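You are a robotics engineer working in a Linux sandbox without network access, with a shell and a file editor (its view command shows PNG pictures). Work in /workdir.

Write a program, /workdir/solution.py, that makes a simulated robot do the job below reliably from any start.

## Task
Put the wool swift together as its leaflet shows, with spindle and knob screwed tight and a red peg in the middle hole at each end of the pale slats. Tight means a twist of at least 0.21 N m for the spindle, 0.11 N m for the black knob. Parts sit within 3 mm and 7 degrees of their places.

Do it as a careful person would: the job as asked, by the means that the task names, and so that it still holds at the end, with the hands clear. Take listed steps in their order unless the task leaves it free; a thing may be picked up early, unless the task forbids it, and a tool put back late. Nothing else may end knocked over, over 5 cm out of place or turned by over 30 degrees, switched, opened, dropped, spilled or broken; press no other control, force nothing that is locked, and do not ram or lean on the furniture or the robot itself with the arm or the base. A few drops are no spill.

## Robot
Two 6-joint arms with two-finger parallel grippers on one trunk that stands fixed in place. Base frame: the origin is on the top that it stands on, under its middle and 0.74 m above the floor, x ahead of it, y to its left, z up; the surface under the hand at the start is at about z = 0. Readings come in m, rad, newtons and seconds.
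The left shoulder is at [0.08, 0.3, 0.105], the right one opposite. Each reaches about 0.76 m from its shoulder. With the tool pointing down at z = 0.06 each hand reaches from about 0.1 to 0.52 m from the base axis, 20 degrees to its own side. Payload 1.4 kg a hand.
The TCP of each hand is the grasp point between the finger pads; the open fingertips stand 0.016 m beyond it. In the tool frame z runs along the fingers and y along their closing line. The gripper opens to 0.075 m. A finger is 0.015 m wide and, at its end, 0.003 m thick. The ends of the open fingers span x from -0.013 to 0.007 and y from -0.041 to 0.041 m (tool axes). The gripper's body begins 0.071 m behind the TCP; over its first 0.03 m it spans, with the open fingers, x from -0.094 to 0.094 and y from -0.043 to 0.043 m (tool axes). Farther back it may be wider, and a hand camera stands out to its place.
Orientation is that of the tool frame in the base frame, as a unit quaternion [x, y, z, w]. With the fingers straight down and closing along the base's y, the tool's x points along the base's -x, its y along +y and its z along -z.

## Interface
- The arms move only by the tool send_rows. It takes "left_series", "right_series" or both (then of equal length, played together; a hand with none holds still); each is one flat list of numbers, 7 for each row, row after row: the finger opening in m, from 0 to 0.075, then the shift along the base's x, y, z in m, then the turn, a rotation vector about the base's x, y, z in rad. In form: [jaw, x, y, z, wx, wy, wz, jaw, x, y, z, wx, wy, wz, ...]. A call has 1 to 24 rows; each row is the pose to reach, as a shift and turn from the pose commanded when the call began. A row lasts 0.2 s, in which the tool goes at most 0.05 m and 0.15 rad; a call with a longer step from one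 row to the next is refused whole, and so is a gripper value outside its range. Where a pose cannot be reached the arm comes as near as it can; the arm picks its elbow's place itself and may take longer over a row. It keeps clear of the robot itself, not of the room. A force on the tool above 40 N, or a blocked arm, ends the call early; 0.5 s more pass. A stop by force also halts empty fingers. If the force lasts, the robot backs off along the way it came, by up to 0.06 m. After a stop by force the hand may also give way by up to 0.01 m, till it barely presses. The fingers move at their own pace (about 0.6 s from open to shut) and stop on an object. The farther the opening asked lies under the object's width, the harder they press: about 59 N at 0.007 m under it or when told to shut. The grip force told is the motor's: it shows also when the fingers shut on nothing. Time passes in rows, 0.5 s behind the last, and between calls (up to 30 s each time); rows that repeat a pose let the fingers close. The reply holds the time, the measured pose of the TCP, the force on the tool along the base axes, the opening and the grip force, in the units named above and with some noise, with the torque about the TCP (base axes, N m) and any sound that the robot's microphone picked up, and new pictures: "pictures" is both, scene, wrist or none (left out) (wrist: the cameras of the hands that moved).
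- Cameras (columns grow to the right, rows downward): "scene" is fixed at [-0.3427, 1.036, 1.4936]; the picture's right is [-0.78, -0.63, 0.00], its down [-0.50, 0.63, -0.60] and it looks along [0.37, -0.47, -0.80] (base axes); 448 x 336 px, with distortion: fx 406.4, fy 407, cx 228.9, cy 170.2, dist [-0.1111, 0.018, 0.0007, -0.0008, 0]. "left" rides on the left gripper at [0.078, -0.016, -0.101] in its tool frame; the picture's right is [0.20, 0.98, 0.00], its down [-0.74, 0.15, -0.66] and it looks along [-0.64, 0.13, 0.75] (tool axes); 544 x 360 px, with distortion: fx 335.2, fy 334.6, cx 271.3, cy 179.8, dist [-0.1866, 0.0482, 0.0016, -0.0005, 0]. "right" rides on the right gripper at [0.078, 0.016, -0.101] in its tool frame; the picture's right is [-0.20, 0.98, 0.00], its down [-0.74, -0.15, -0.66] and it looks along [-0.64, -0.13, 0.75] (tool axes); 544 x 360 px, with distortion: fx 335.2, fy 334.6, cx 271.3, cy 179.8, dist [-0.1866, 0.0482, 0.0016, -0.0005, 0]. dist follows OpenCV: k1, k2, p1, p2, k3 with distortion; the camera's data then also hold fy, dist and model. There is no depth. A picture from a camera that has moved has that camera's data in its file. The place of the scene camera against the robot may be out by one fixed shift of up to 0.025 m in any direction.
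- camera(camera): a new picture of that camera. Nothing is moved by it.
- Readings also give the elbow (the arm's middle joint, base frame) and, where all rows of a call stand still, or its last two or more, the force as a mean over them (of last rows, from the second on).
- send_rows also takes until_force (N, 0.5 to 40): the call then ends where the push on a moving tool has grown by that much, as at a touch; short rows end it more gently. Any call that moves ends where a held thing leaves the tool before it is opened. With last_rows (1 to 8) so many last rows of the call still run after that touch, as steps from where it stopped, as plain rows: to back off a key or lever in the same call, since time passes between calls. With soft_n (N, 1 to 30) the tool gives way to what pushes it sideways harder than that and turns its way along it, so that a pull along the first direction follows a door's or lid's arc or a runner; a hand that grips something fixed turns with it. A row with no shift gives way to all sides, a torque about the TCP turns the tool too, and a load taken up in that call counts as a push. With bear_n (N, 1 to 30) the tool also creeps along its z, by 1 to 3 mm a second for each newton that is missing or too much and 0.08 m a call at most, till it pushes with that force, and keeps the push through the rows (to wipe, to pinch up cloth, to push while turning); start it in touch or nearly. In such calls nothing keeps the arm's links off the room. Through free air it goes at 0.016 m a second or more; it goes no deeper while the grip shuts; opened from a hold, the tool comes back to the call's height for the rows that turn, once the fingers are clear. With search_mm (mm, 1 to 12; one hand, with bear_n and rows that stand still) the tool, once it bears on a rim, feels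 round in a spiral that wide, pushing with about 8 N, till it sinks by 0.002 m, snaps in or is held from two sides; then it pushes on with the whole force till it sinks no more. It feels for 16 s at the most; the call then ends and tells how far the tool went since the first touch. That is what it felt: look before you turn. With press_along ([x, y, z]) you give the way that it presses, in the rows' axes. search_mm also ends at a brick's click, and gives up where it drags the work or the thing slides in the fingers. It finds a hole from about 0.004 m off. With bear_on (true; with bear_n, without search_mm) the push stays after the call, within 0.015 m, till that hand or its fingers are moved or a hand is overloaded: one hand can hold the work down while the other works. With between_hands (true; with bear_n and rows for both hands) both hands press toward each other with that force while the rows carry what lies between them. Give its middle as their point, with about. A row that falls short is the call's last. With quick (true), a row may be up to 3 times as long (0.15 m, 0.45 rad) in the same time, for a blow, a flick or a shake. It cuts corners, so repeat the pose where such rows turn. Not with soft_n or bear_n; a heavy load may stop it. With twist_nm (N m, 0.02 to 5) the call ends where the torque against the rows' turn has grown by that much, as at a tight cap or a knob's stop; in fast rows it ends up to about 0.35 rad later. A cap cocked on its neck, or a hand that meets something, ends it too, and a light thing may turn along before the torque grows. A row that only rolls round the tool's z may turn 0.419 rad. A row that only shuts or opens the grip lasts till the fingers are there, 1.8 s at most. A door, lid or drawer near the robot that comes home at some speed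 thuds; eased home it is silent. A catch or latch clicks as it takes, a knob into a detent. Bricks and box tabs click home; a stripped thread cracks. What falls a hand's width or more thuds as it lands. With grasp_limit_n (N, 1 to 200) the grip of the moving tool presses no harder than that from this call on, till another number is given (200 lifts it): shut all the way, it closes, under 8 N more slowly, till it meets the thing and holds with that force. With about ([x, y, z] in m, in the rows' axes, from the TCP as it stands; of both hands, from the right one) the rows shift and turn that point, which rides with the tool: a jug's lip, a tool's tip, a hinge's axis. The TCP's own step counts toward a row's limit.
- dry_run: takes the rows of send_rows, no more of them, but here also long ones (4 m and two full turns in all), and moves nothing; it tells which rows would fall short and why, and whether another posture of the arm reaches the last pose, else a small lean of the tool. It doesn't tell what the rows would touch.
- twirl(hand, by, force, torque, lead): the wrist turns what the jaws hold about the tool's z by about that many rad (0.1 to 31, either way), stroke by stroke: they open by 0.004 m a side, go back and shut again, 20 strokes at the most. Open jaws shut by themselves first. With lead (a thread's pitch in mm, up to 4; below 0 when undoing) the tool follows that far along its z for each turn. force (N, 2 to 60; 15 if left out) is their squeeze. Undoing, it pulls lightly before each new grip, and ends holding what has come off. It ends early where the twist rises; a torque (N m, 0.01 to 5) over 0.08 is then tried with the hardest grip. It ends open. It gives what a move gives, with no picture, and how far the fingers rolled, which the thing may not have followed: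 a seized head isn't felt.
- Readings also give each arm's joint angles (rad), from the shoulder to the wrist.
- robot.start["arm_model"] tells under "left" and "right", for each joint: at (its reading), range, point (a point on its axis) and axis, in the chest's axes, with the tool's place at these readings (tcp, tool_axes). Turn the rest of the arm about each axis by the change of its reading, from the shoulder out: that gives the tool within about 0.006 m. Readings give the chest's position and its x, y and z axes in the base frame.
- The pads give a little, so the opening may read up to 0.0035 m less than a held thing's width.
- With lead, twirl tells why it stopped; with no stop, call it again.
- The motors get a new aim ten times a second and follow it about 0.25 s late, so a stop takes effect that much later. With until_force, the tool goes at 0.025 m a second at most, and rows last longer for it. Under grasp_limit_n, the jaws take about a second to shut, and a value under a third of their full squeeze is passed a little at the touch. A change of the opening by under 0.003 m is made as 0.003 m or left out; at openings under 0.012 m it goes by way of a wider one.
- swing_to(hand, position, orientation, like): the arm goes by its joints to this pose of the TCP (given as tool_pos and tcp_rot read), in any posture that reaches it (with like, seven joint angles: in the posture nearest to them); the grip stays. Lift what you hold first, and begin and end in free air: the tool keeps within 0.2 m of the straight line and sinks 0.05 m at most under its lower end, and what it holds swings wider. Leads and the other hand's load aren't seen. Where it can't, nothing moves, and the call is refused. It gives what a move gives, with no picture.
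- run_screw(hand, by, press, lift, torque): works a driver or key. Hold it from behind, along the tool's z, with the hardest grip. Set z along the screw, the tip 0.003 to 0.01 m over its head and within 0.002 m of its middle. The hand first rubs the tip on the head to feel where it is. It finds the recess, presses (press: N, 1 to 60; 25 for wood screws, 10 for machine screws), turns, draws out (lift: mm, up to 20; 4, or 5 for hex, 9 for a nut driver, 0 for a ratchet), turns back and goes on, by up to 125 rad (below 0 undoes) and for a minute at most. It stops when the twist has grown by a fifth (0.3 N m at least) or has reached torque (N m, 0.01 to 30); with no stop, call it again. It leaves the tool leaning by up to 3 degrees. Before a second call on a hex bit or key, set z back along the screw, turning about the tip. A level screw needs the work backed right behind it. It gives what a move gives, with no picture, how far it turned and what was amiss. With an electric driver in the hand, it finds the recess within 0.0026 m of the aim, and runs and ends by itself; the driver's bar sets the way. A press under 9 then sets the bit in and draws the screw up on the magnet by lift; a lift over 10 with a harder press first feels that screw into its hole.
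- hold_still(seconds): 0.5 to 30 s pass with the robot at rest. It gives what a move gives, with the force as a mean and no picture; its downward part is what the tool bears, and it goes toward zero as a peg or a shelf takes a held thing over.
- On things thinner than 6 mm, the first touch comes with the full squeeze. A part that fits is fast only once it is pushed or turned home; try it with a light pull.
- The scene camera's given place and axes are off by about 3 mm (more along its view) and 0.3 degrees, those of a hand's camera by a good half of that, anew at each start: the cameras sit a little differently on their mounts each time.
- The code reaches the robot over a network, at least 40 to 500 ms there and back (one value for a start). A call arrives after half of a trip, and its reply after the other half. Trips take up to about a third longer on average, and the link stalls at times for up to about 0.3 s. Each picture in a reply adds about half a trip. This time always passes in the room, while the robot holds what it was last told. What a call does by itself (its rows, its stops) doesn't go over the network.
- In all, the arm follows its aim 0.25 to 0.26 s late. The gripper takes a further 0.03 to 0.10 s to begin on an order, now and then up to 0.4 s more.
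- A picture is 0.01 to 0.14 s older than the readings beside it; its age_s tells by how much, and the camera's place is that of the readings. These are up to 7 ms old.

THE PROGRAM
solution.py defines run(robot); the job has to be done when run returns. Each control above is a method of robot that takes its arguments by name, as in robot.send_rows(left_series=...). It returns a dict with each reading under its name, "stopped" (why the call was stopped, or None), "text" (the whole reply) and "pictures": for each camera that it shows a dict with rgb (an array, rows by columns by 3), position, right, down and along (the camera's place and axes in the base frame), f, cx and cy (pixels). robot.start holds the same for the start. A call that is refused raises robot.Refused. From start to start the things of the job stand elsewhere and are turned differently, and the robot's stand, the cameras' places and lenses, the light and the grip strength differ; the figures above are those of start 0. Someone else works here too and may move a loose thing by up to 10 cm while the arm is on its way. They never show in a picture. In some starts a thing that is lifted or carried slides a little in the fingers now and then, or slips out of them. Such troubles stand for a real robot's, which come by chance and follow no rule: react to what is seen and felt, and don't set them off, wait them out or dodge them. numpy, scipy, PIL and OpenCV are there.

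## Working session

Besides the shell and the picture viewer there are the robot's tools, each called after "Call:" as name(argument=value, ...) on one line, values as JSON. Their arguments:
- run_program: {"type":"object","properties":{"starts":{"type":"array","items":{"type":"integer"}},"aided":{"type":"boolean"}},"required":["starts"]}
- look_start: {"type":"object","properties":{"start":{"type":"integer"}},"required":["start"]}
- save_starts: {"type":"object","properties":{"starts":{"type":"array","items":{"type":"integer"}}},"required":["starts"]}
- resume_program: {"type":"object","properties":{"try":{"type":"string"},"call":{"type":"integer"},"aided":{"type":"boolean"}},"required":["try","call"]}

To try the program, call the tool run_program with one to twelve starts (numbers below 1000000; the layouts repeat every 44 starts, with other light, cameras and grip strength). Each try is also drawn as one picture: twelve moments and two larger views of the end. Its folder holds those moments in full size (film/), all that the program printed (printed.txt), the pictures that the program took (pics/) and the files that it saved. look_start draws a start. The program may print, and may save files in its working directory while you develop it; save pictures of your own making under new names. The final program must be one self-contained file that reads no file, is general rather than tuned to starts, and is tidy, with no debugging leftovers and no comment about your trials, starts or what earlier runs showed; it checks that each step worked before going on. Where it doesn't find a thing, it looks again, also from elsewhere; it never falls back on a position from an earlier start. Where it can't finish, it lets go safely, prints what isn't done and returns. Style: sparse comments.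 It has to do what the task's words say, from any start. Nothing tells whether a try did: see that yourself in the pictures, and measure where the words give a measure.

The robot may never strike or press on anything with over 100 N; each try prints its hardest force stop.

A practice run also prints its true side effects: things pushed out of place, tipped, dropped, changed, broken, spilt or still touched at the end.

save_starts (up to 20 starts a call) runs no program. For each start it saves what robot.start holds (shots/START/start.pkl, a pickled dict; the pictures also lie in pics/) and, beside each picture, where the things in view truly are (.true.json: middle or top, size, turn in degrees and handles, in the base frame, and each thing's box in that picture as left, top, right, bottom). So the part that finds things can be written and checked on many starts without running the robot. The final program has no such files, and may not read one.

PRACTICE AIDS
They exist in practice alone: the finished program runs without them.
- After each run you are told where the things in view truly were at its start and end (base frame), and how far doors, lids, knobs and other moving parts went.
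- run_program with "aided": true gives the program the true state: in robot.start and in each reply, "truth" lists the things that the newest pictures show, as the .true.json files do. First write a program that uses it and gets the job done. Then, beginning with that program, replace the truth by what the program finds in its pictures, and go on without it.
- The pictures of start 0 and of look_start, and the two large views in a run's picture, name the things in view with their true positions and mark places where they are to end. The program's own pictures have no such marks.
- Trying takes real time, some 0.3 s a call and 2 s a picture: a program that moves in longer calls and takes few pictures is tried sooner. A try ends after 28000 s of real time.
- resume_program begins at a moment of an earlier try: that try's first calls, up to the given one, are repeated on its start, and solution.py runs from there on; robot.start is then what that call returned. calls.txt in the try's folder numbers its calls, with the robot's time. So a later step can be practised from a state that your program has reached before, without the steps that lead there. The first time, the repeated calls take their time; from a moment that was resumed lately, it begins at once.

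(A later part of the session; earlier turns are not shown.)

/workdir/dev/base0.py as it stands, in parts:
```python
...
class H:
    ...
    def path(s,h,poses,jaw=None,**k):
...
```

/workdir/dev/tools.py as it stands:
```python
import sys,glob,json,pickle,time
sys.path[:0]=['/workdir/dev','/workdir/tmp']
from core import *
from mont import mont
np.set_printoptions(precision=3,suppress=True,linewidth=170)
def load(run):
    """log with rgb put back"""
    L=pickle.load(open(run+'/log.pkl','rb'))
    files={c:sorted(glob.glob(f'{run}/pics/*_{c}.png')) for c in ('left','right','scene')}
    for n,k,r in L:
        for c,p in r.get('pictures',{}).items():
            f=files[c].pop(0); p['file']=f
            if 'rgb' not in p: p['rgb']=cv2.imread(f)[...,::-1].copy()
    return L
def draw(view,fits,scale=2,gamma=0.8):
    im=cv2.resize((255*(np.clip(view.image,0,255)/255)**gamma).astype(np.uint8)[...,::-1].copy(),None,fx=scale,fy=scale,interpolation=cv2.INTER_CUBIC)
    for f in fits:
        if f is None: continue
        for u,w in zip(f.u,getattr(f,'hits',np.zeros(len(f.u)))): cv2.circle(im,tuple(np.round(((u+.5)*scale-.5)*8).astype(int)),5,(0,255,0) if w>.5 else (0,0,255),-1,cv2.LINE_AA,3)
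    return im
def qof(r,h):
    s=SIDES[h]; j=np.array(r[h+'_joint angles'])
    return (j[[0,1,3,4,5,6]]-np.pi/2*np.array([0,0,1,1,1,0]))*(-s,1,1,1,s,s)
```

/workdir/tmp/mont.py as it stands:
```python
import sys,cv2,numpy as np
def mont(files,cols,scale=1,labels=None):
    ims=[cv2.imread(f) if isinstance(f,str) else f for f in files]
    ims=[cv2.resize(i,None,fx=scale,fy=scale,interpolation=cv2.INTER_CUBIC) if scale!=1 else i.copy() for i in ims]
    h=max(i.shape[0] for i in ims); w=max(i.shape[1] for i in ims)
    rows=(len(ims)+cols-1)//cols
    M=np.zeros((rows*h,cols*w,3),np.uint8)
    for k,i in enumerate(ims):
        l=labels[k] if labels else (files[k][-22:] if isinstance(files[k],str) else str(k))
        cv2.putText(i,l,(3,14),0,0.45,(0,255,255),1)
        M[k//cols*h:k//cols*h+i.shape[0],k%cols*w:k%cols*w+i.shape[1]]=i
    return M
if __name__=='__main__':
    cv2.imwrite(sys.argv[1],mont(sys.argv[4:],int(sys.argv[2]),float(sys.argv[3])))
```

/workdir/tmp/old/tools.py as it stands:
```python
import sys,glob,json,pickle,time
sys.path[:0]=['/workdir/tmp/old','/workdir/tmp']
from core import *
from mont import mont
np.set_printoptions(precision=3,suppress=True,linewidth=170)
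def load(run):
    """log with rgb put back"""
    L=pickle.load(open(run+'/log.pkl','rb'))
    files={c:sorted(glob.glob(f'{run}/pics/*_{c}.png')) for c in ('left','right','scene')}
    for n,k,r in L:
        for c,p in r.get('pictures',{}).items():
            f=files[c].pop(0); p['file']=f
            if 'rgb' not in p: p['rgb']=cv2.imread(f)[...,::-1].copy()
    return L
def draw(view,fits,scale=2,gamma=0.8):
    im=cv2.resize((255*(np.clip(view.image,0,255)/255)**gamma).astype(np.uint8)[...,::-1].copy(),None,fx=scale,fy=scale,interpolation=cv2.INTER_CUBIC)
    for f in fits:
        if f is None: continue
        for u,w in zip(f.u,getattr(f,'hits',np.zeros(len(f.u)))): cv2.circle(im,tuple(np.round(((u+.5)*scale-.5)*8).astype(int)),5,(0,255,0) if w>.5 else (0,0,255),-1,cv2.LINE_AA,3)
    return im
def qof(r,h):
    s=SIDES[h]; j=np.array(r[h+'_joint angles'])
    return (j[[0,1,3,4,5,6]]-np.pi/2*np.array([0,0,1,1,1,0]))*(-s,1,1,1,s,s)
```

```bash
cd /workdir && grep -il crack runs/025*/dbg.txt; for s in 3 5 8 12 13 32; do ./dbg 025_start$s 'DONE cross' 100 'DONE spindle' | awk '/tighten/{t=t" "$5; next} t{printf " T:%s", t; t=""} /turned/{printf " %.1f",$3}'; echo; done;  for s in 3 5 13 32; do ./dbg 025_start$s 'fetch knob' 100 'DONE knob' | awk '/tighten/{t=t" "$5; next} t{l=t; t=""} END{print "K:" l}'; done; ./dbg 025_start13 'DONE knob' 130 | grep -v 'settle\|align [1-9]\| v[0-9]* \| bas\[' | head -64
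```

```text
 3.1 3.1 3.1 3.1 3.1 3.1 3.1 2.7 T: 0.12 0.12 0.12 0.11 0.11 0.09 0.11 0.14 0.12 0.1 0.11 0.11 0.1 0.3 T: 0.14 0.16 0.19 0.23 0.24 0.23 0.28 0.33 0.39 0.43 0.53 0.57
 3.1 3.1 3.1 3.1 3.1 0.9 T: 0.05 0.06 0.08 0.07 0.06 0.07 0.02 0.11 0.05 0.08 0.05 0.08 0.09 0.09 0.06 0.03 0.05 0.03 0.08 0.05 0.09 0.09 0.6 T: 0.06 0.09 0.06 0.05 0.05 0.05 0.08 0.05 0.08 0.08 0.08 0.13 0.03 0.08 0.06 0.11 0.07 0.08 0.05 0.07 0.1 0.08 3.1 2.0 T: 0.3 0.5 0.55
 3.1 3.1 3.1 3.1 3.1 3.1 3.1 3.1 0.1 T: 0.12 0.13 0.13 0.14 0.11 0.09 0.1 0.13 0.14 0.15 0.13 0.19 0.18 0.22 0.23 0.26 0.27 0.34 0.38 0.4 0.45 0.52
 3.1 3.1 3.1 3.1 0.1 T: 0.09 0.09 0.02 0.08 0.05 0.04 0.05 0.05 0.03 0.05 0.09 0.05 0.1 0.05 0.1 0.07 0.03 0.05 0.1 0.08 0.1 0.08 3.1 0.1 T: 0.05 0.06 0.06 0.09 0.04 0.08 0.03 0.06 0.04 0.04 0.04 0.06 0.05 0.03 0.05 0.09 0.05 0.03 0.05 0.11 0.05 0.08 3.1 0.1 T: 0.03 0.07 0.06 0.07 0.06 0.04 0.05 0.06 0.06 0.1 0.05 0.08 0.06 0.08 0.07 0.06 0.04 0.06 0.07 0.05 0.01 0.06 3.1 0.1 T: 0.11 0.1 0.05 0.09 0.15 0.08 0.1 0.13 0.14 0.06 0.07 0.13 0.13 0.15 0.15 0.19 0.21 0.25 0.27 0.3 0.36 0.46 0.0 T: 0.25 0.48 0.5 0.49
 3.1 3.1 3.1 3.1 3.1 3.1 0.1 T: 0.06 0.07 0.03 0.06 0.09 0.04 0.04 0.07 0.05 0.05 0.09 0.09 0.09 0.07 0.03 0.07 0.11 0.07 0.05 0.09 0.06 0.07 3.1 2.9 T: 0.33 0.43 0.48 0.51 0.52
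 3.1 3.1 3.1 3.1 3.1 3.1 3.1 0.1 T: 0.05 0.06 0.04 0.01 0.04 0.05 0.06 0.05 0.05 0.05 0.08 0.08 0.07 0.09 0.06 0.08 0.03 0.06 0.07 0.03 0.08 0.07 3.0 T: 0.26 0.46 0.53 0.58
K: 0.14 0.18 0.15 0.18 0.24 0.27 0.23 0.27 0.21 0.26 0.55
K: 0.2 0.18 0.21 0.22 0.23 0.24 0.27 0.3 0.53
K: 0.17 0.2 0.19 0.22 0.23 0.25 0.26 0.22 0.44
K: 0.0 0.06 0.04 0.04 0.01 0.06 0.08 0.09 0.1 0.11 0.1 0.17 0.17 0.16 0.2 0.21 0.2 0.24 0.26 0.61 0.71
730 DONE knob
730 fetch peg 3.1355 inf
730 hold right [ 1.29 0. 56.53] -0.7 0.036
739 grip 0.0159 0.016
745 seen right [ 0.61 0.41 22.87] [0.73 0.43 0.65]
745 align 0 1.9 [-0.22 -1.17 0.07] 15
751 entry [-0.13 0.55 15.18] [ 0.3 -1.8 0.6]
752 sink [0.29 0.15 1.97] [0.4 3.6 0.8]
753 sink [ 0.33 0.19 -7.44] [-0.1 4.5 0.9]
754 seen right [ 0.89 0.15 -5.32] [0.74 0.5 0.71]
757 placed peg [ 0.7 -1.12 -5.33] 1.0809 -170.3862
757 TROUBLE the peg does not sit right
758 fetch peg 1.6412 inf
758 hold left [ 0.78 0. 56.84] -0.4 0.036
765 TROUBLE the peg is not where it was
767 watch left 1.1328 [ 0.4 -0.52 -0.75] 0.3415
768 search peg True [303.8 138.99 54.32] [0.01 0.01 1. ] [(4.3)]
769 watch left 1.2057 [ 0.89 0.09 -0.44] 0.2215
770 search peg True [303.61 139.74 54.49] [0.01 0.01 1. ] [(4.3)]
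770 placed peg [-0.27 -0.4 -0.21] 1.5054 0.0099
770 DONE peg
770 fetch peg 1.9353 inf
770 hold right [ 0.78 0. 56.84] -0.4 0.036
777 grip 0.0159 0.016
785 seen right [ 1.04 -2. 22.49] [0.24 0.21 0.48]
785 align 0 3.08 [ 0.33 1.61 -0.16] 19
789 seen right [-0.04 -1.35 22.79] [0.21 0.18 0.44]
793 entry [-0.38 -0.01 15.65] [-0.7 -0.2 0.9]
794 sink [0.13 0.37 5.63] [1.4 3.3 0.9]
795 sink [ 0.22 0.31 -3.45] [1.9 2.6 1.1]
796 seen right [ 0.1 -0.88 -2.78] [0.32 0.36 0.95]
799 placed peg [-0.74 -1.26 -4.92] 1.9708 142.8763
799 TROUBLE the peg does not sit right
801 fetch peg 1.6582 inf
801 hold left [ 1.29 0. 56.53] -0.7 0.036
811 grip 0.0159 0.016
817 seen left [ 0.19 -0.12 22.42] [0.71 0.29 0.62]
817 align 0 1.22 [-0.16 0.69 0.02] 17
821 entry [ 0.59 -0.27 14.61] [-1. 1.9 0.3]
822 sink [ 0.08 -0.19 9.76] [ 0.6 -4.3 0. ]
823 sink [-0.22 0.33 0.85] [ 0.4 -3.7 -0.5]
824 seen left [0.56 0.27 0.25] [0.72 0.38 0.76]
827 placed peg [ 1.75 0.25 -1.46] 1.0892 141.8032
827 DONE peg
827 fetch peg 2.0832 inf
827 hold right [-8.67 0. 49.98] 1.05 0.036
835 grip 0.0159 0.016
842 seen right [ 1.33 3.47 20.02] [5.84 3.64 1.28]
842 align 0 6.54 [-3.24 -2.11 0.26] 9
844 seen right [ 0.73 1.94 22.92] [0.77 0.44 0.21]
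848 seen right [-0.14 0.1 21.95] [0.69 0.4 0.18]
849 entry [-0.4 0.43 14.18] [-1. -1.6 1.1]
850 sink [-0.24 0.63 10.78] [0.2 1.2 1.7]
851 sink [0.02 0.18 3.03] [0. 0.7 1.7]
852 sink [-0.42 1.69 -0.51] [-0.5 0.3 1.8]
853 seen right [-0.92 0.96 0.32] [1.7 0.87 0.23]
856 placed peg [-0.47 1.78 -1.59] 0.6351 -31.1885
856 DONE peg
856 fetch peg 1.6787 inf
856 hold right [ 1.05 0. 43.71] -0.55 0.036
865 grip 0.0159 0.016
872 watch left 1.5995 [-0.12 -0.78 -0.61] 0.3411
874 seen left [ 0.99 -0.26 23.18] [0.67 0.61 0.8 ]
875 seen right [ 1.15 -1. 19.47] [0.6 0.39 0.57]
```

```bash
cd /workdir && cat tmp/q6.py; python3 - <<'EOF'
import sys; sys.path.insert(0,'/workdir/dev')
from tools import *
L=pickle.load(open('runs/025_start13/log.pkl','rb'))
for n in (750,751,752,753,793,794,795):
    k=L[n][1]; r=L[n][2]; p=next(L[m][2] for m in range(n-1,0,-1) if 'right_tool_pos' in L[m][2])
    rows=np.array(k['right_series']).reshape(-1,7)
    print(n,len(rows),'cmd',rows[-1,1:]*1000,'moved',(np.array(r['right_tool_pos'])-p['right_tool_pos'])*1000,'dq',(qof(r,'right')-qof(p,'right'))*1000, 'q',qof(r,'right').round(2))
EOF
```

```text
import pickle,sys,glob,numpy as np
sys.path.insert(0,'dev')
from core import *
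np.set_printoptions(precision=0,suppress=True,linewidth=190,formatter={'float':lambda v:'%5.0f'%v})
d,name,a,b=sys.argv[1],sys.argv[2],int(sys.argv[3]),int(sys.argv[4]); side=SIDES[name]
L=pickle.load(open(d+'/log.pkl','rb'))
class A: pass
arm=A();arm.name=name;arm.side=side
aim=None;last=None
for n,(nm,k,r) in enumerate(L[:b+1]):
    if name+'_joint angles' not in r: continue
    q=Arm.angles(arm,r)
    if aim is None: aim=forward(side,q)
    rows=np.array(k.get(name+'_series',[])).reshape(-1,7)
    T=[pose(aim[:3,3]+w[1:4],turn(w[4:])@aim[:3,:3]) for w in rows]
    Q=inverse(side,np.array([aim]+T))
    if T: aim=T[-1]
    if r['stopped'] or 'out of reach' in r.get('text',''): aim=forward(side,q)
    if n>=a and T:
        far=Q[np.abs(Q-Q[-1]).argmax(0),np.arange(6)]-Q[-1]
        print(n,len(T),'cmd',(Q[-1]-Q[0])*1000,' from',far*1000,' moved',(q-last)*1000,' q-cmd',(q-Q[-1])*1000)
    last=q
750 6 cmd [  0.922   0.989   0.417  16.197  -5.788 -10.569] moved [ 0.8 -0.6  1. ] dq [ 0.  0.  0.  2. -7.  0.] q [ 1.31  0.76 -0.58 -0.28 -0.68  1.73]
751 4 cmd [  1.771   0.044 -13.282 -37.462  -5.278  -1.727] moved [ 0.1  0.5 -7.2] dq [ 0. 15.  0. -2.  0.  0.] q [ 1.31  0.77 -0.58 -0.28 -0.68  1.73]
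752 4 cmd [ -4.335   1.661   7.23   17.985 -25.934  29.003] moved [ -2.3   1.3 -13.1] dq [  6.  -3.  56. -49.  -1.  16.] q [ 1.32  0.77 -0.53 -0.33 -0.68  1.74]
753 4 cmd [ -1.797   0.043 -12.031  15.048  -1.722 -14.037] moved [-0.3  0.3 -9.4] dq [  1.   2.  38. -41.   0.  -5.] q [ 1.32  0.77 -0.49 -0.37 -0.68  1.74]
793 4 cmd [  1.499   3.544 -14.719 -27.016  15.163  -0.501] moved [ 0.6  0.6 -7. ] dq [ 0. 21.  0. -2. -1.  2.] q [ 1.06  0.25  0.08 -0.37 -0.37  1.78]
794 5 cmd [ -2.16    0.989   4.581  25.759 -34.48   63.037] moved [-1.3  1.3 -9.7] dq [  3. -15.  61. -61.   1.  46.] q [ 1.06  0.24  0.14 -0.43 -0.37  1.83]
795 4 cmd [ -1.044  -0.045 -12.145   9.874  -3.784 -19.182] moved [ 0.   0.2 -9.1] dq [  0.   0.  39. -47.  -3.  -6.] q [ 1.06  0.24  0.18 -0.48 -0.37  1.82]
```

```bash
cd /workdir && ./dbg 025_start3 'DONE knob' 120 | grep -v 'settle\|align [1-9]\| bas\[\|sink\|fetch\| v[0-9]* \|seen' | head -70 | awk '{printf "%s | ", $0} NR%2==0{print ""}'
```

```text
1101 DONE knob | 1101 hold right [-8.67 0. 49.98] 1.05 0.036 | 
1108 grip 0.0158 0.016 | 1114 watch left 1.5912 [ 0.09 -0.89 -0.44] 0.3414 | 
1117 align 0 6.15 [-2.77 2.3 -0.3 ] 22 | 1123 entry [ 0.11 -0.08 11.72] [-2.1 -1.2 -0.5] | 
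1131 placed peg [-0.7 -1.4 0.08] 3.4126 61.3162 | 1131 DONE peg | 
1131 hold right [-8.67 0. 49.98] 1.05 0.036 | 1139 grip 0.0158 0.016 | 
1145 align 0 0.95 [ 0.07 -0.48 -0.05] 14 | 1146 entry [-0.37 -1.12 15.65] [-0.8 -1.7 0.5] | 
1152 placed peg [-0.82 1.17 -1.96] 0.3849 -59.1145 | 1152 DONE peg | 
1152 hold right [ 1.29 0. 43.53] -0.7 0.036 | 1155 TROUBLE the peg is not where it was | 
1157 watch right 4.1427 [ 0.6 -0.26 -0.75] 0.3393 | 1158 followed block [ 372.64 -274.31 0. ] | 
1158 search peg True [ 431.02 -304.35 10. ] [-0. 0. 1.] [(2.3)] | 1159 watch right 1.1059 [ 0.62 0.49 -0.61] 0.2178 | 
1160 search peg True [ 431.34 -303.79 9.98] [-0. -0. 1.] [(2.3)] | 1160 hold right [ 1.05 0. 43.71] -0.55 0.036 | 
1167 grip 0.0158 0.016 | 1176 watch left 2.0071 [-0.14 -0.89 -0.44] 0.3421 | 
1179 align 0 5.78 [-3.24 -0.72 0.26] 22 | 1185 entry [ 0.16 0.29 14.91] [-0.7 -0.5 0.4] | 
1193 placed peg [-0.67 -0.46 -1.5 ] 1.133 -157.2832 | 1193 DONE peg | 
1193 hold right [-8.67 0. 49.98] 1.05 0.036 | 1204 grip 0.0158 0.016 | 
1211 watch left 1.8604 [ 0.09 -0.89 -0.44] 0.3005 | 1214 align 0 4.69 [-0.23 -2.82 0.16] 15 | 
1222 entry [ 0.11 -1.09 13.56] [-1.2 -1.2 -1. ] | 1224 wiggle [-0.44 -1.27 11.95] [1.2 2.6 0.9] | 
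1231 placed peg [ 0.39 -3.01 -2.02] 0.2373 121.0545 | 1231 TROUBLE the peg does not sit right | 
1232 hold left [ 1.05 0. 43.71] -0.55 0.036 | 1242 grip 0.0156 0.016 | 
1248 watch right 1.8895 [ 0.09 0.89 -0.44] 0.3012 | 1251 align 0 3.86 [-1.37 1.66 0.08] 43 | 
1257 entry [-0.54 0.53 13.23] [-1.8 0.6 -0.4] | 1264 placed peg [-0.36 -0.18 -4.81] 0.4464 127.306 | 
1264 TROUBLE the peg does not sit right | 1265 hold left [-8.67 0. 49.98] 1.05 0.036 | 
1274 grip 0.0158 0.016 | 1280 watch right 2.0227 [ 0.09 0.89 -0.44] 0.3414 | 
1283 align 0 1.74 [ 0.76 -0.44 -0.09] 24 | 1286 entry [-0.04 0.17 13. ] [-1.1 0.2 -1. ] | 
1293 placed peg [-2.73 0.97 -2.13] 0.6909 139.4687 | 1293 TROUBLE the peg does not sit right | 
1294 hold left [ 1.05 0. 56.71] -0.55 0.036 | 1301 TROUBLE the peg is not where it was | 
1306 watch left 1.1544 [ 0.26 -0.6 -0.75] 0.3413 | 1307 search peg True [302.94 109.76 59.22] [-0. -0.01 1. ] [(2.3)] | 
1308 watch left 2.2445 [ 0.79 0.09 -0.61] 0.2189 | 1309 search peg True [302.49 109.82 59.16] [-0. -0.01 1. ] [(2.3)] | 
1309 hold left [ 1.29 0. 56.53] -0.7 0.036 | 1315 grip 0.0156 0.016 | 
1321 watch right 1.4046 [ 0.32 0.84 -0.44] 0.2599 | 1324 align 0 25.78 [-0.08 15.39 1.55] -26 | 
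1337 entry [-1.08 2.99 13.73] [-1.3 1.1 -0.7] | 1337 TROUBLE the left hand cannot reach that far | 
1345 watch right 1.3639 [ 0.09 0.89 -0.44] 0.2609 | 1348 align 0 24.42 [-2.45 14.45 1.3 ] 21 | 
1361 entry [ 1.03 3.09 15.63] [-1. -1.9 0.4] | 1361 TROUBLE the left hand cannot reach that far | 
1366 TROUBLE there is no place to put the peg down | 1371 watch right 1.332 [ 0.09 0.89 -0.44] 0.2621 | 
1371 TROUBLE the left hand cannot reach that far | 1371 run:2409 | main:2418 | build:2331 | persist:2129 | persist:2124 | install:2234 | mate:2006 | line:1673 | straight:1 | 
```

View /workdir/runs/025_start12/film.png

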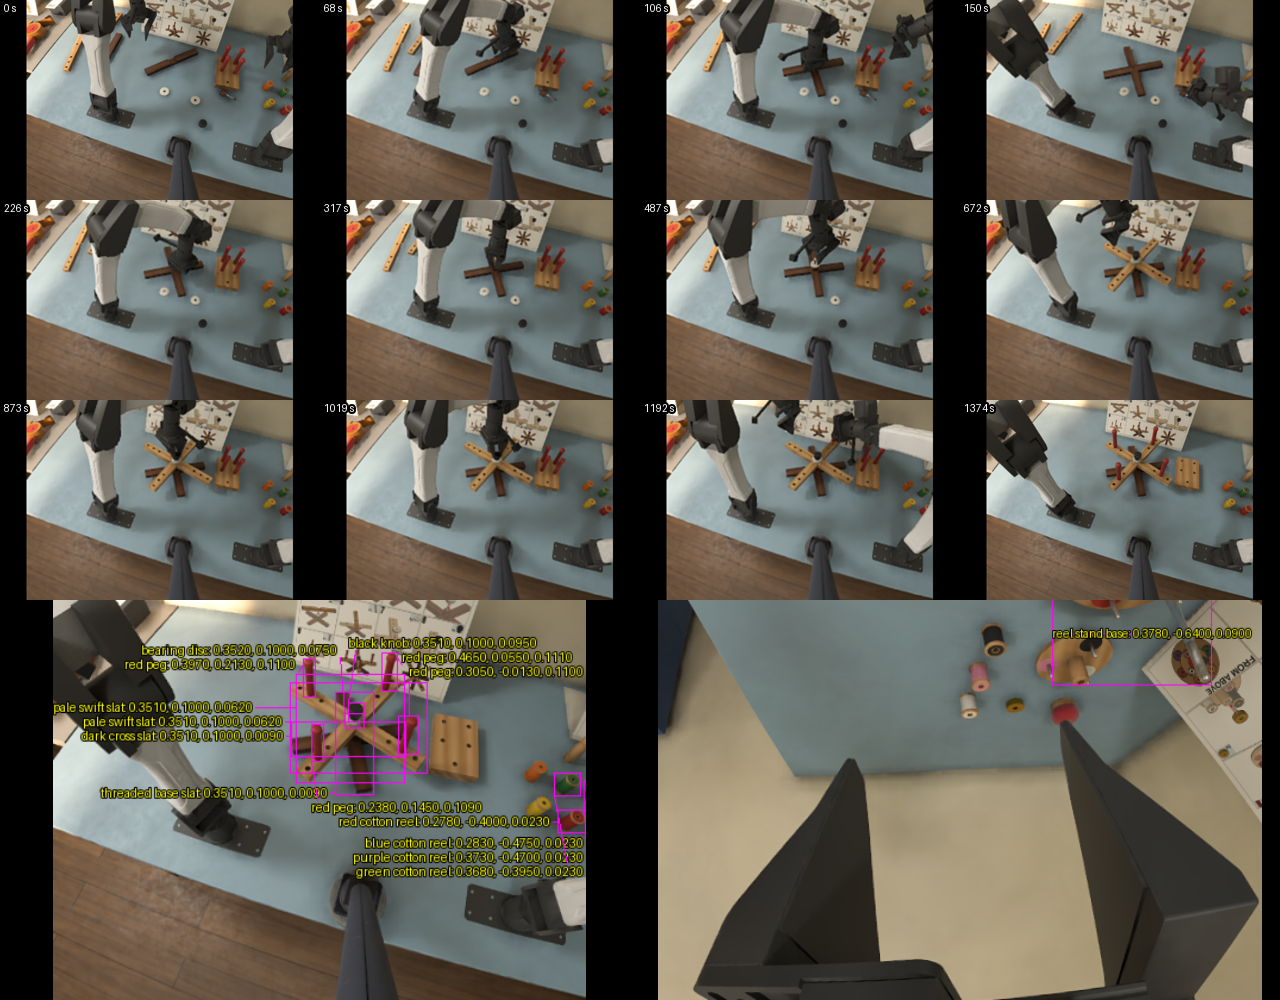

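```bash
cd /workdir && ./dbg 025_start8 'DONE lower' 140 'DONE upper' | grep -v 'settle\|align [1-9]\| bas\[\|fetch' | tail -32 | head -18; ./dbg 025_start22 'DONE base' 140 'DONE cross' | grep -v 'settle\|align [1-9]\| bas\[\|fetch' | head -24 | tail -16;  ./dbg 025_start22 'DONE cross' 170 | grep -v 'settle\|align [1-9]\| bas\[\|sink\| v[0-9]* \|tighten\|watch' | head -36
```

```text
350 grip 0.0334 0.034
355 v105 l upp:193,0.94,1.0,16
357 watch right 2.6509 [ 0.32 0.84 -0.44] 0.3906
359 seen right [ 2.44 2.59 35.05] [0.22 0.42 0.23]
360 seen left [ 2.42 2.53 35.06] [0.17 0.2 0.13]
360 align 0 4.48 [ 0.58 -2.86 -0.04] 28
364 seen right [ 0.23 0.12 33.66] [0.19 0.36 0.19]
365 seen left [-0.04 -0.02 33.48] [0.14 0.17 0.11]
366 entry [-0.17 -0.61 27.66] [-1.3 1. -1.8]
367 sink [ 0.79 -1.28 24.08] [-0.2 0.3 0.7]
368 sink [ 0.61 -0.93 17.24] [ 0.5 -0.4 0.6]
369 sink [ 0.41 -0.72 8.41] [-0.6 1.4 2. ]
370 sink [ 0.52 -0.81 0.41] [ 0.7 -0.9 2.5]
371 seen right [0.32 0.61 0.84] [0.32 0.65 0.4 ]
372 seen left [0.46 0.51 0.68] [0.21 0.12 0.15]
375 placed upper pale slat [ 0.2 2.73 -1.39] 1.1784 89.9257
375 TROUBLE the upper pale slat does not sit right
376 hold left [33. 0. 18.5] 0.0 0.054
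57 v26 l low:206,0.60,0.9,26 Mcro:124,0.91,0.9,4 !upp:97,0.45,1.0,1 !bas:54,0.24,0.3,1
59 v27 l !bas:160,0.43,0.5,37 !dis:110,0.39,0.5,29
61 watch right 1.7984 [-0.15 0.89 -0.44] 0.392
63 v28 r Mcro:210,0.85,0.5,20 low:155,0.93,1.0,29 dis:110,0.97,0.6,17 upp:92,0.80,1.0,30
63 seen right [ 4.85 4.36 23.08] [1.83 0.87 0.94]
64 v29 l !bas:146,0.27,0.4,1 Mcro:116,0.95,1.0,9 !dis:110,0.38,0.5,21
64 seen left [ 4.99 10.02 17.85] [1.09 0.85 0.99]
64 align 0 32.42 [-0.58 12.73 2.58] 21
72 v30 r cro:188,0.86,0.5,16
72 seen right [ 3.51 -1.96 16.07] [0.96 0.5 0.55]
73 v31 l Mbas:132,0.81,0.9,4 !dis:110,0.36,0.5,2
73 seen left [ 0.05 -0.89 15.61] [0.32 0.29 0.5 ]
77 entry [ 0.01 -1.81 8.8 ] [-2.5 2.3 2.3]
78 sink [1.36 2.98 6.47] [ 2.4 -3. 2.3]
79 sink [1.11 2.96 5.9 ] [-0.1 0. 5.8]
80 wiggle [ 2.71 -1.1 8.97] [-2. 3.1 -0.8]
156 DONE cross slat
156 fetch spindle 3.8405 inf
156 hold right [-7.46 0. 60.9 ] 1.2 0.03
164 grip 0.0087 0.01
169 followed base slat [255.15 59.76 1.48]
173 seen left [-2.07 -0.29 21.09] [1.6 1.33 0.82]
174 seen right [-2.95 -0.98 21.32] [1.38 0.46 0.32]
174 align 0 7.32 [-3.03 -3.02 0.83] 14
177 seen left [ 0.43 0.33 19.73] [3.19 1.26 3.08]
178 seen right [-0.14 -0.37 19.6 ] [1.53 0.42 0.31]
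180 entry [ 2.24 1.61 16.5 ] [-1.4 -3.3 2.2]
182 wiggle [ 0.72 1.46 11.55] [ 0.3 2.6 -0.7]
184 wiggle [-0.01 0.76 11.2 ] [ 0.3 2.4 -1.5]
186 seen left [ 2. 2.49 16.53] [2.38 2.11 1. ]
187 seen right [-1.64 3.1 16.31] [1.96 0.55 0.34]
189 seen left [-6.41 -2.67 1.01] [2.31 1.36 0.92]
190 seen right [-7.86 -6.61 -0.39] [2.15 0.98 0.8 ]
190 align 0 10.3 [-3.75 -5.15 1.5 ] -44
198 seen left [ 3.05 3.72 23.36] [1.98 1. 0.61]
199 seen right [ 2.68 2.81 23.5 ] [1.78 0.9 0.57]
203 entry [ 0.14 0.36 10.04] [-1.1 -1.4 0.7]
205 seen left [-0.41 0.62 4.47] [1.21 1.1 0.67]
206 seen right [-0.24 0.61 4.5 ] [1.13 0.99 0.6 ]
217 TROUBLE the spindle is not to be seen in its place
220 search spindle False [260.04 65.03 7.55] [ 0.01 -0.02 1. ] []
222 search spindle True [ 356.44 -732.21 16. ] [-1. -0. 0.] [(1.7)]
226 search spindle False [ 356.44 -732.21 16. ] [-1. -0. 0.] []
230 search spindle False [ 356.44 -732.21 16. ] [-1. -0. 0.] []
235 search spindle False [ 356.44 -732.21 16. ] [-1. -0. 0.] []
240 search spindle False [ 356.44 -732.21 16. ] [-1. -0. 0.] []
245 search spindle False [ 356.44 -732.21 16. ] [-1. -0. 0.] []
250 search spindle False [ 356.44 -732.21 16. ] [-1. -0. 0.] []
252 search spindle False [ 356.44 -732.21 16. ] [-1. -0. 0.] []
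256 search spindle False [ 356.44 -732.21 16. ] [-1. -0. 0.] []
261 search spindle False [ 356.44 -732.21 16. ] [-1. -0. 0.] []
265 search spindle False [ 356.44 -732.21 16. ] [-1. -0. 0.] []
```

```bash
cd /workdir && ./dbg 025_start22 '' 150 | grep ' v[0-9]* ' | sed -n '1,14p;36,52p' | cut -c1-140; ./vw 025_start22 3 0.8 25 26 27 29 66 70
```

```text
21 v1 l low:241,0.97,1.0,32
21 v3 l upp:471,0.63,0.9,1 low:333,0.74,0.9,26
21 v5 l upp:493,0.75,0.9,11 low:361,0.79,0.9,19 !cro:181,0.25,0.0,0
21 v6 r !low:254,0.46,0.4,6 !Mupp:241,0.99,1.0,60
21 v7 l !low:251,0.45,0.7,1 !cro:227,0.33,0.0,2 upp:155,0.59,1.0,3 !bas:59,0.20,0.7,0
21 v9 l Mbas:264,0.85,0.8,42 !cro:142,0.39,0.3,4
21 v10 r Mbas:221,0.93,0.9,19
21 v11 l Mblo:219,0.82,0.8,42 Mbas:258,0.97,0.8,11 Mpeg:118,0.90,1.0,6
21 v12 r blo:132,0.94,1.0,24
27 v14 r peg:68,0.74,1.0,5
31 v16 r !dis:110,0.38,1.0,5
42 v21 r low:66,0.62,1.0,2
47 v22 r !low:69,0.55,1.0,0
51 v23 l !low:180,0.34,0.6,10 cro:138,0.74,0.9,12 !upp:104,0.43,1.0,2 !bas:63,0.11,0.3,0
146 v47 l bas:139,0.80,0.8,15 !dis:108,0.29,0.4,0
153 v48 l dis:110,0.62,0.6,47
156 v49 l dis:80,0.69,0.8,2
169 v53 r !upp:102,0.74,0.3,5 !bas:99,0.33,0.0,4
169 v54 r !upp:102,0.71,0.3,5 bas:83,0.99,0.5,27
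173 v55 l bas:263,0.56,0.5,22 !cro:259,0.24,0.5,0 !blo:109,0.61,0.3,1 !dis:42,0.71,0.0,9 !dis:52,0.53,1.0,0 !spi:108,0.28,0.3,1
174 v56 r Mlow:218,0.95,0.8,17
177 v57 l bas:279,0.55,0.5,0 !cro:258,0.22,0.5,1 !blo:105,0.50,0.3,0 !dis:58,0.17,0.0,0 !Mspi:73,0.80,0.9,56
178 v58 r !upp:102,0.65,0.3,1
186 v59 l !bas:289,0.52,0.5,0 !cro:250,0.25,0.5,2 !blo:107,0.55,0.3,0 !dis:59,0.19,0.0,0 !spi:105,0.31,0.4,5
187 v60 r upp:121,0.99,0.5,22 Mlow:170,1.00,0.9,17 !bas:97,0.57,0.2,13
189 v61 l !bas:292,0.54,0.5,2 !cro:253,0.27,0.5,8 !blo:106,0.42,0.4,0 !dis:72,0.13,0.0,0 Mspi:94,0.86,0.9,50
190 v62 r !upp:98,0.62,0.3,2 !bas:84,0.50,0.0,6 !spi:79,0.20,0.4,2
198 v63 l !bas:290,0.54,0.5,5 !cro:251,0.32,0.4,13 !blo:108,0.45,0.4,0 !dis:65,0.28,0.0,1
199 v64 r !spi:80,0.20,0.4,0
205 v65 l bas:284,0.59,0.5,7 !cro:231,0.28,0.4,0 !blo:108,0.45,0.4,0 !dis:83,0.14,0.0,0
206 v66 r low:105,0.87,0.7,19 !bas:92,0.57,0.1,3 !spi:78,0.23,0.5,3
```

View /workdir/tmp/a.png

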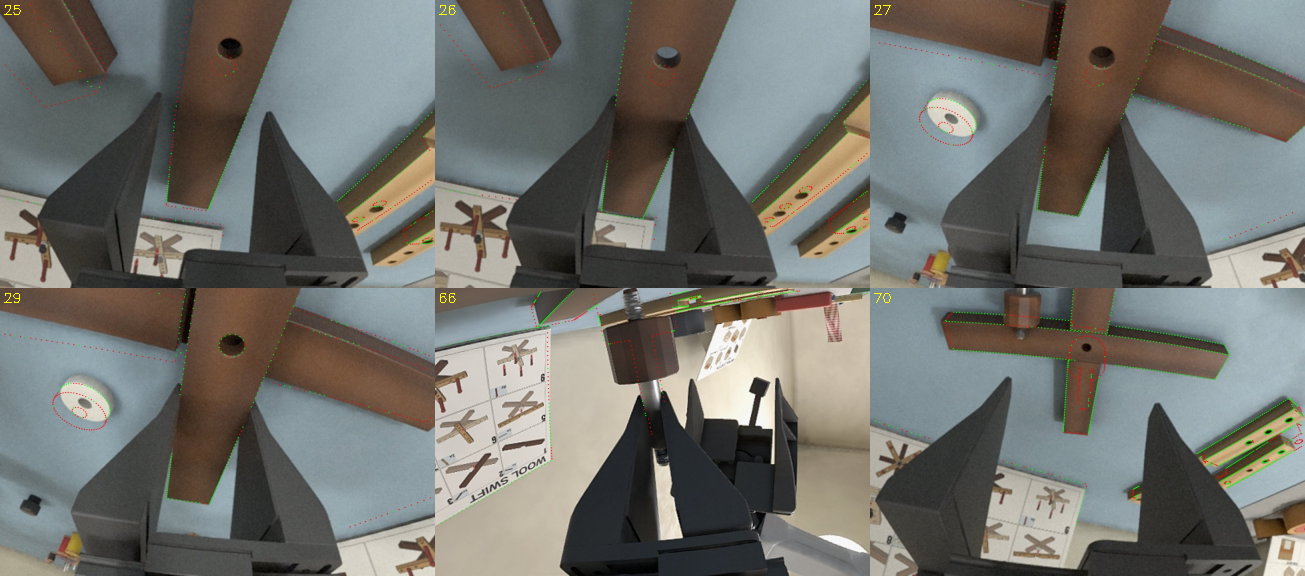

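```bash
cd /workdir && ./vw 025_start22 3 0.8 1 3 5 6 7 9; ./dbg 025_start22 'DONE survey' 400 | sed -n 2p
```

```text
31 bas[340,-54,0] cro[347,188,0] low[346,371,0] upp[381,447,0] spi[284,-318,26] kno[184,-382,0] dis[215,-38,0] dis[623,-202,101] peg[482,-335,9] peg[492,-275,9] peg[539,-344,9] peg[549,-285,9] blo[486,-305,0] lea[560,9,0]
```

View /workdir/tmp/a.png

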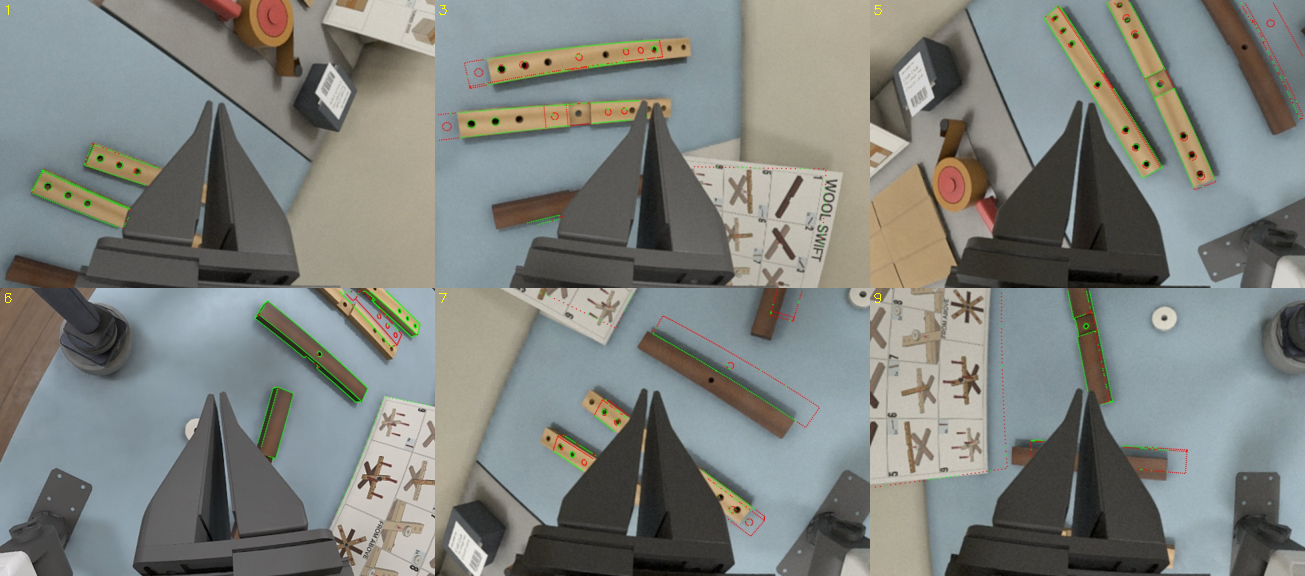

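```bash
cd /workdir && ./dbg 025_start22 '^20[6-9] ' 140 '^222 ' | head -20; ./dbg 025_start22 '^5[89][0-9] ' 200 | tail -8; python3 - <<'EOF'
import pickle
L=pickle.load(open('/workdir/runs/025_start22/log.pkl','rb'))
print([(n,L[n][2].get('right_finger_gap'),L[n][2].get('right_grasp_force')) for n in list(range(206,217))+[250,400] if 'right_finger_gap' in L[n][2]])
EOF
./vw 025_start22 3 0.6 66 67 68 69 71 72
```

```text
206 v66 r low:105,0.87,0.7,19 !bas:92,0.57,0.1,3 !spi:78,0.23,0.5,3
206 seen right [-0.24 0.61 4.5 ] [1.13 0.99 0.6 ]
209 v67 r Mupp:58,0.94,1.0,14 !spi:72,0.36,0.0,0
212 watch left 1.0852 [-0.11 -0.78 -0.61] 0.2391
213 v68 l bas:231,0.86,0.6,17 cro:156,0.81,0.6,15 Mblo:150,0.85,0.9,2 !spi:113,0.29,0.9,1 Mdis:99,0.82,0.8,5 Mkno:86,0.90,0.9,27
214 watch left 1.1353 [ 0.62 -0.49 -0.61] 0.241
215 v69 l Mcro:211,0.81,0.8,3 Mblo:178,0.74,0.7,4 peg:116,0.86,0.9,16 !spi:115,0.23,0.8,1 kno:46,0.68,0.9,1
216 watch left 1.1337 [ 0.6 0.26 -0.75] 0.2433
217 v70 l cro:298,0.86,0.9,39 Mlow:279,0.87,0.9,3 upp:250,0.73,0.8,11 !spi:115,0.26,0.9,0
217 TROUBLE the spindle is not to be seen in its place
219 watch left 4.089 [ 0.61 -0.24 -0.76] 0.3362
220 v71 l low:321,0.76,1.0,19 cro:306,0.87,0.8,32 dis:110,0.81,0.7,27 Mblo:47,0.90,1.0,1
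220 search spindle False [260.04 65.03 7.55] [ 0.01 -0.02 1. ] []
221 watch left 4.1784 [ 0.1 -0.78 -0.61] 0.3409
222 v72 l !bas:295,0.33,0.5,3 cro:261,0.58,0.4,29 !blo:132,0.37,0.4,0 !dis:112,0.17,0.2,0 !kno:84,0.18,0.0,3
604 align 3 13.27 [ 0.99 -3.76 0.67] 6
605 align 4 60.8 [-26.52 -43.47 -2.08] 381
607 align 5 1537.03 [-535.08 -420.27 578.35] 302
608 align 6 1554.49 [-563.12 -536.37 480.69] 232
609 < send_rows None right hand out of reach, approached as far as the arm can: row 3 (row 3: joint 2 at its end (1 is at the shoulder); short by 0.03 m and 0.035 rad)
609 TROUBLE a pose was out of reach
609 run:2409 | main:2418 | build:2328 | persist:2129 | persist:2124 | install:2234 | mate:2007 | align:1958 | follow:1619 <run_path>.Stopped: a pose was out of reach
609 real 1957 cpu 319
[(207, 0.0297, 0.1), (208, 0.0297, 0.0), (210, 0.0297, 0.1), (211, 0.0297, 0.0), (212, 0.0297, 0.1), (214, 0.0297, 0.0), (216, 0.0297, 0.1)]
```

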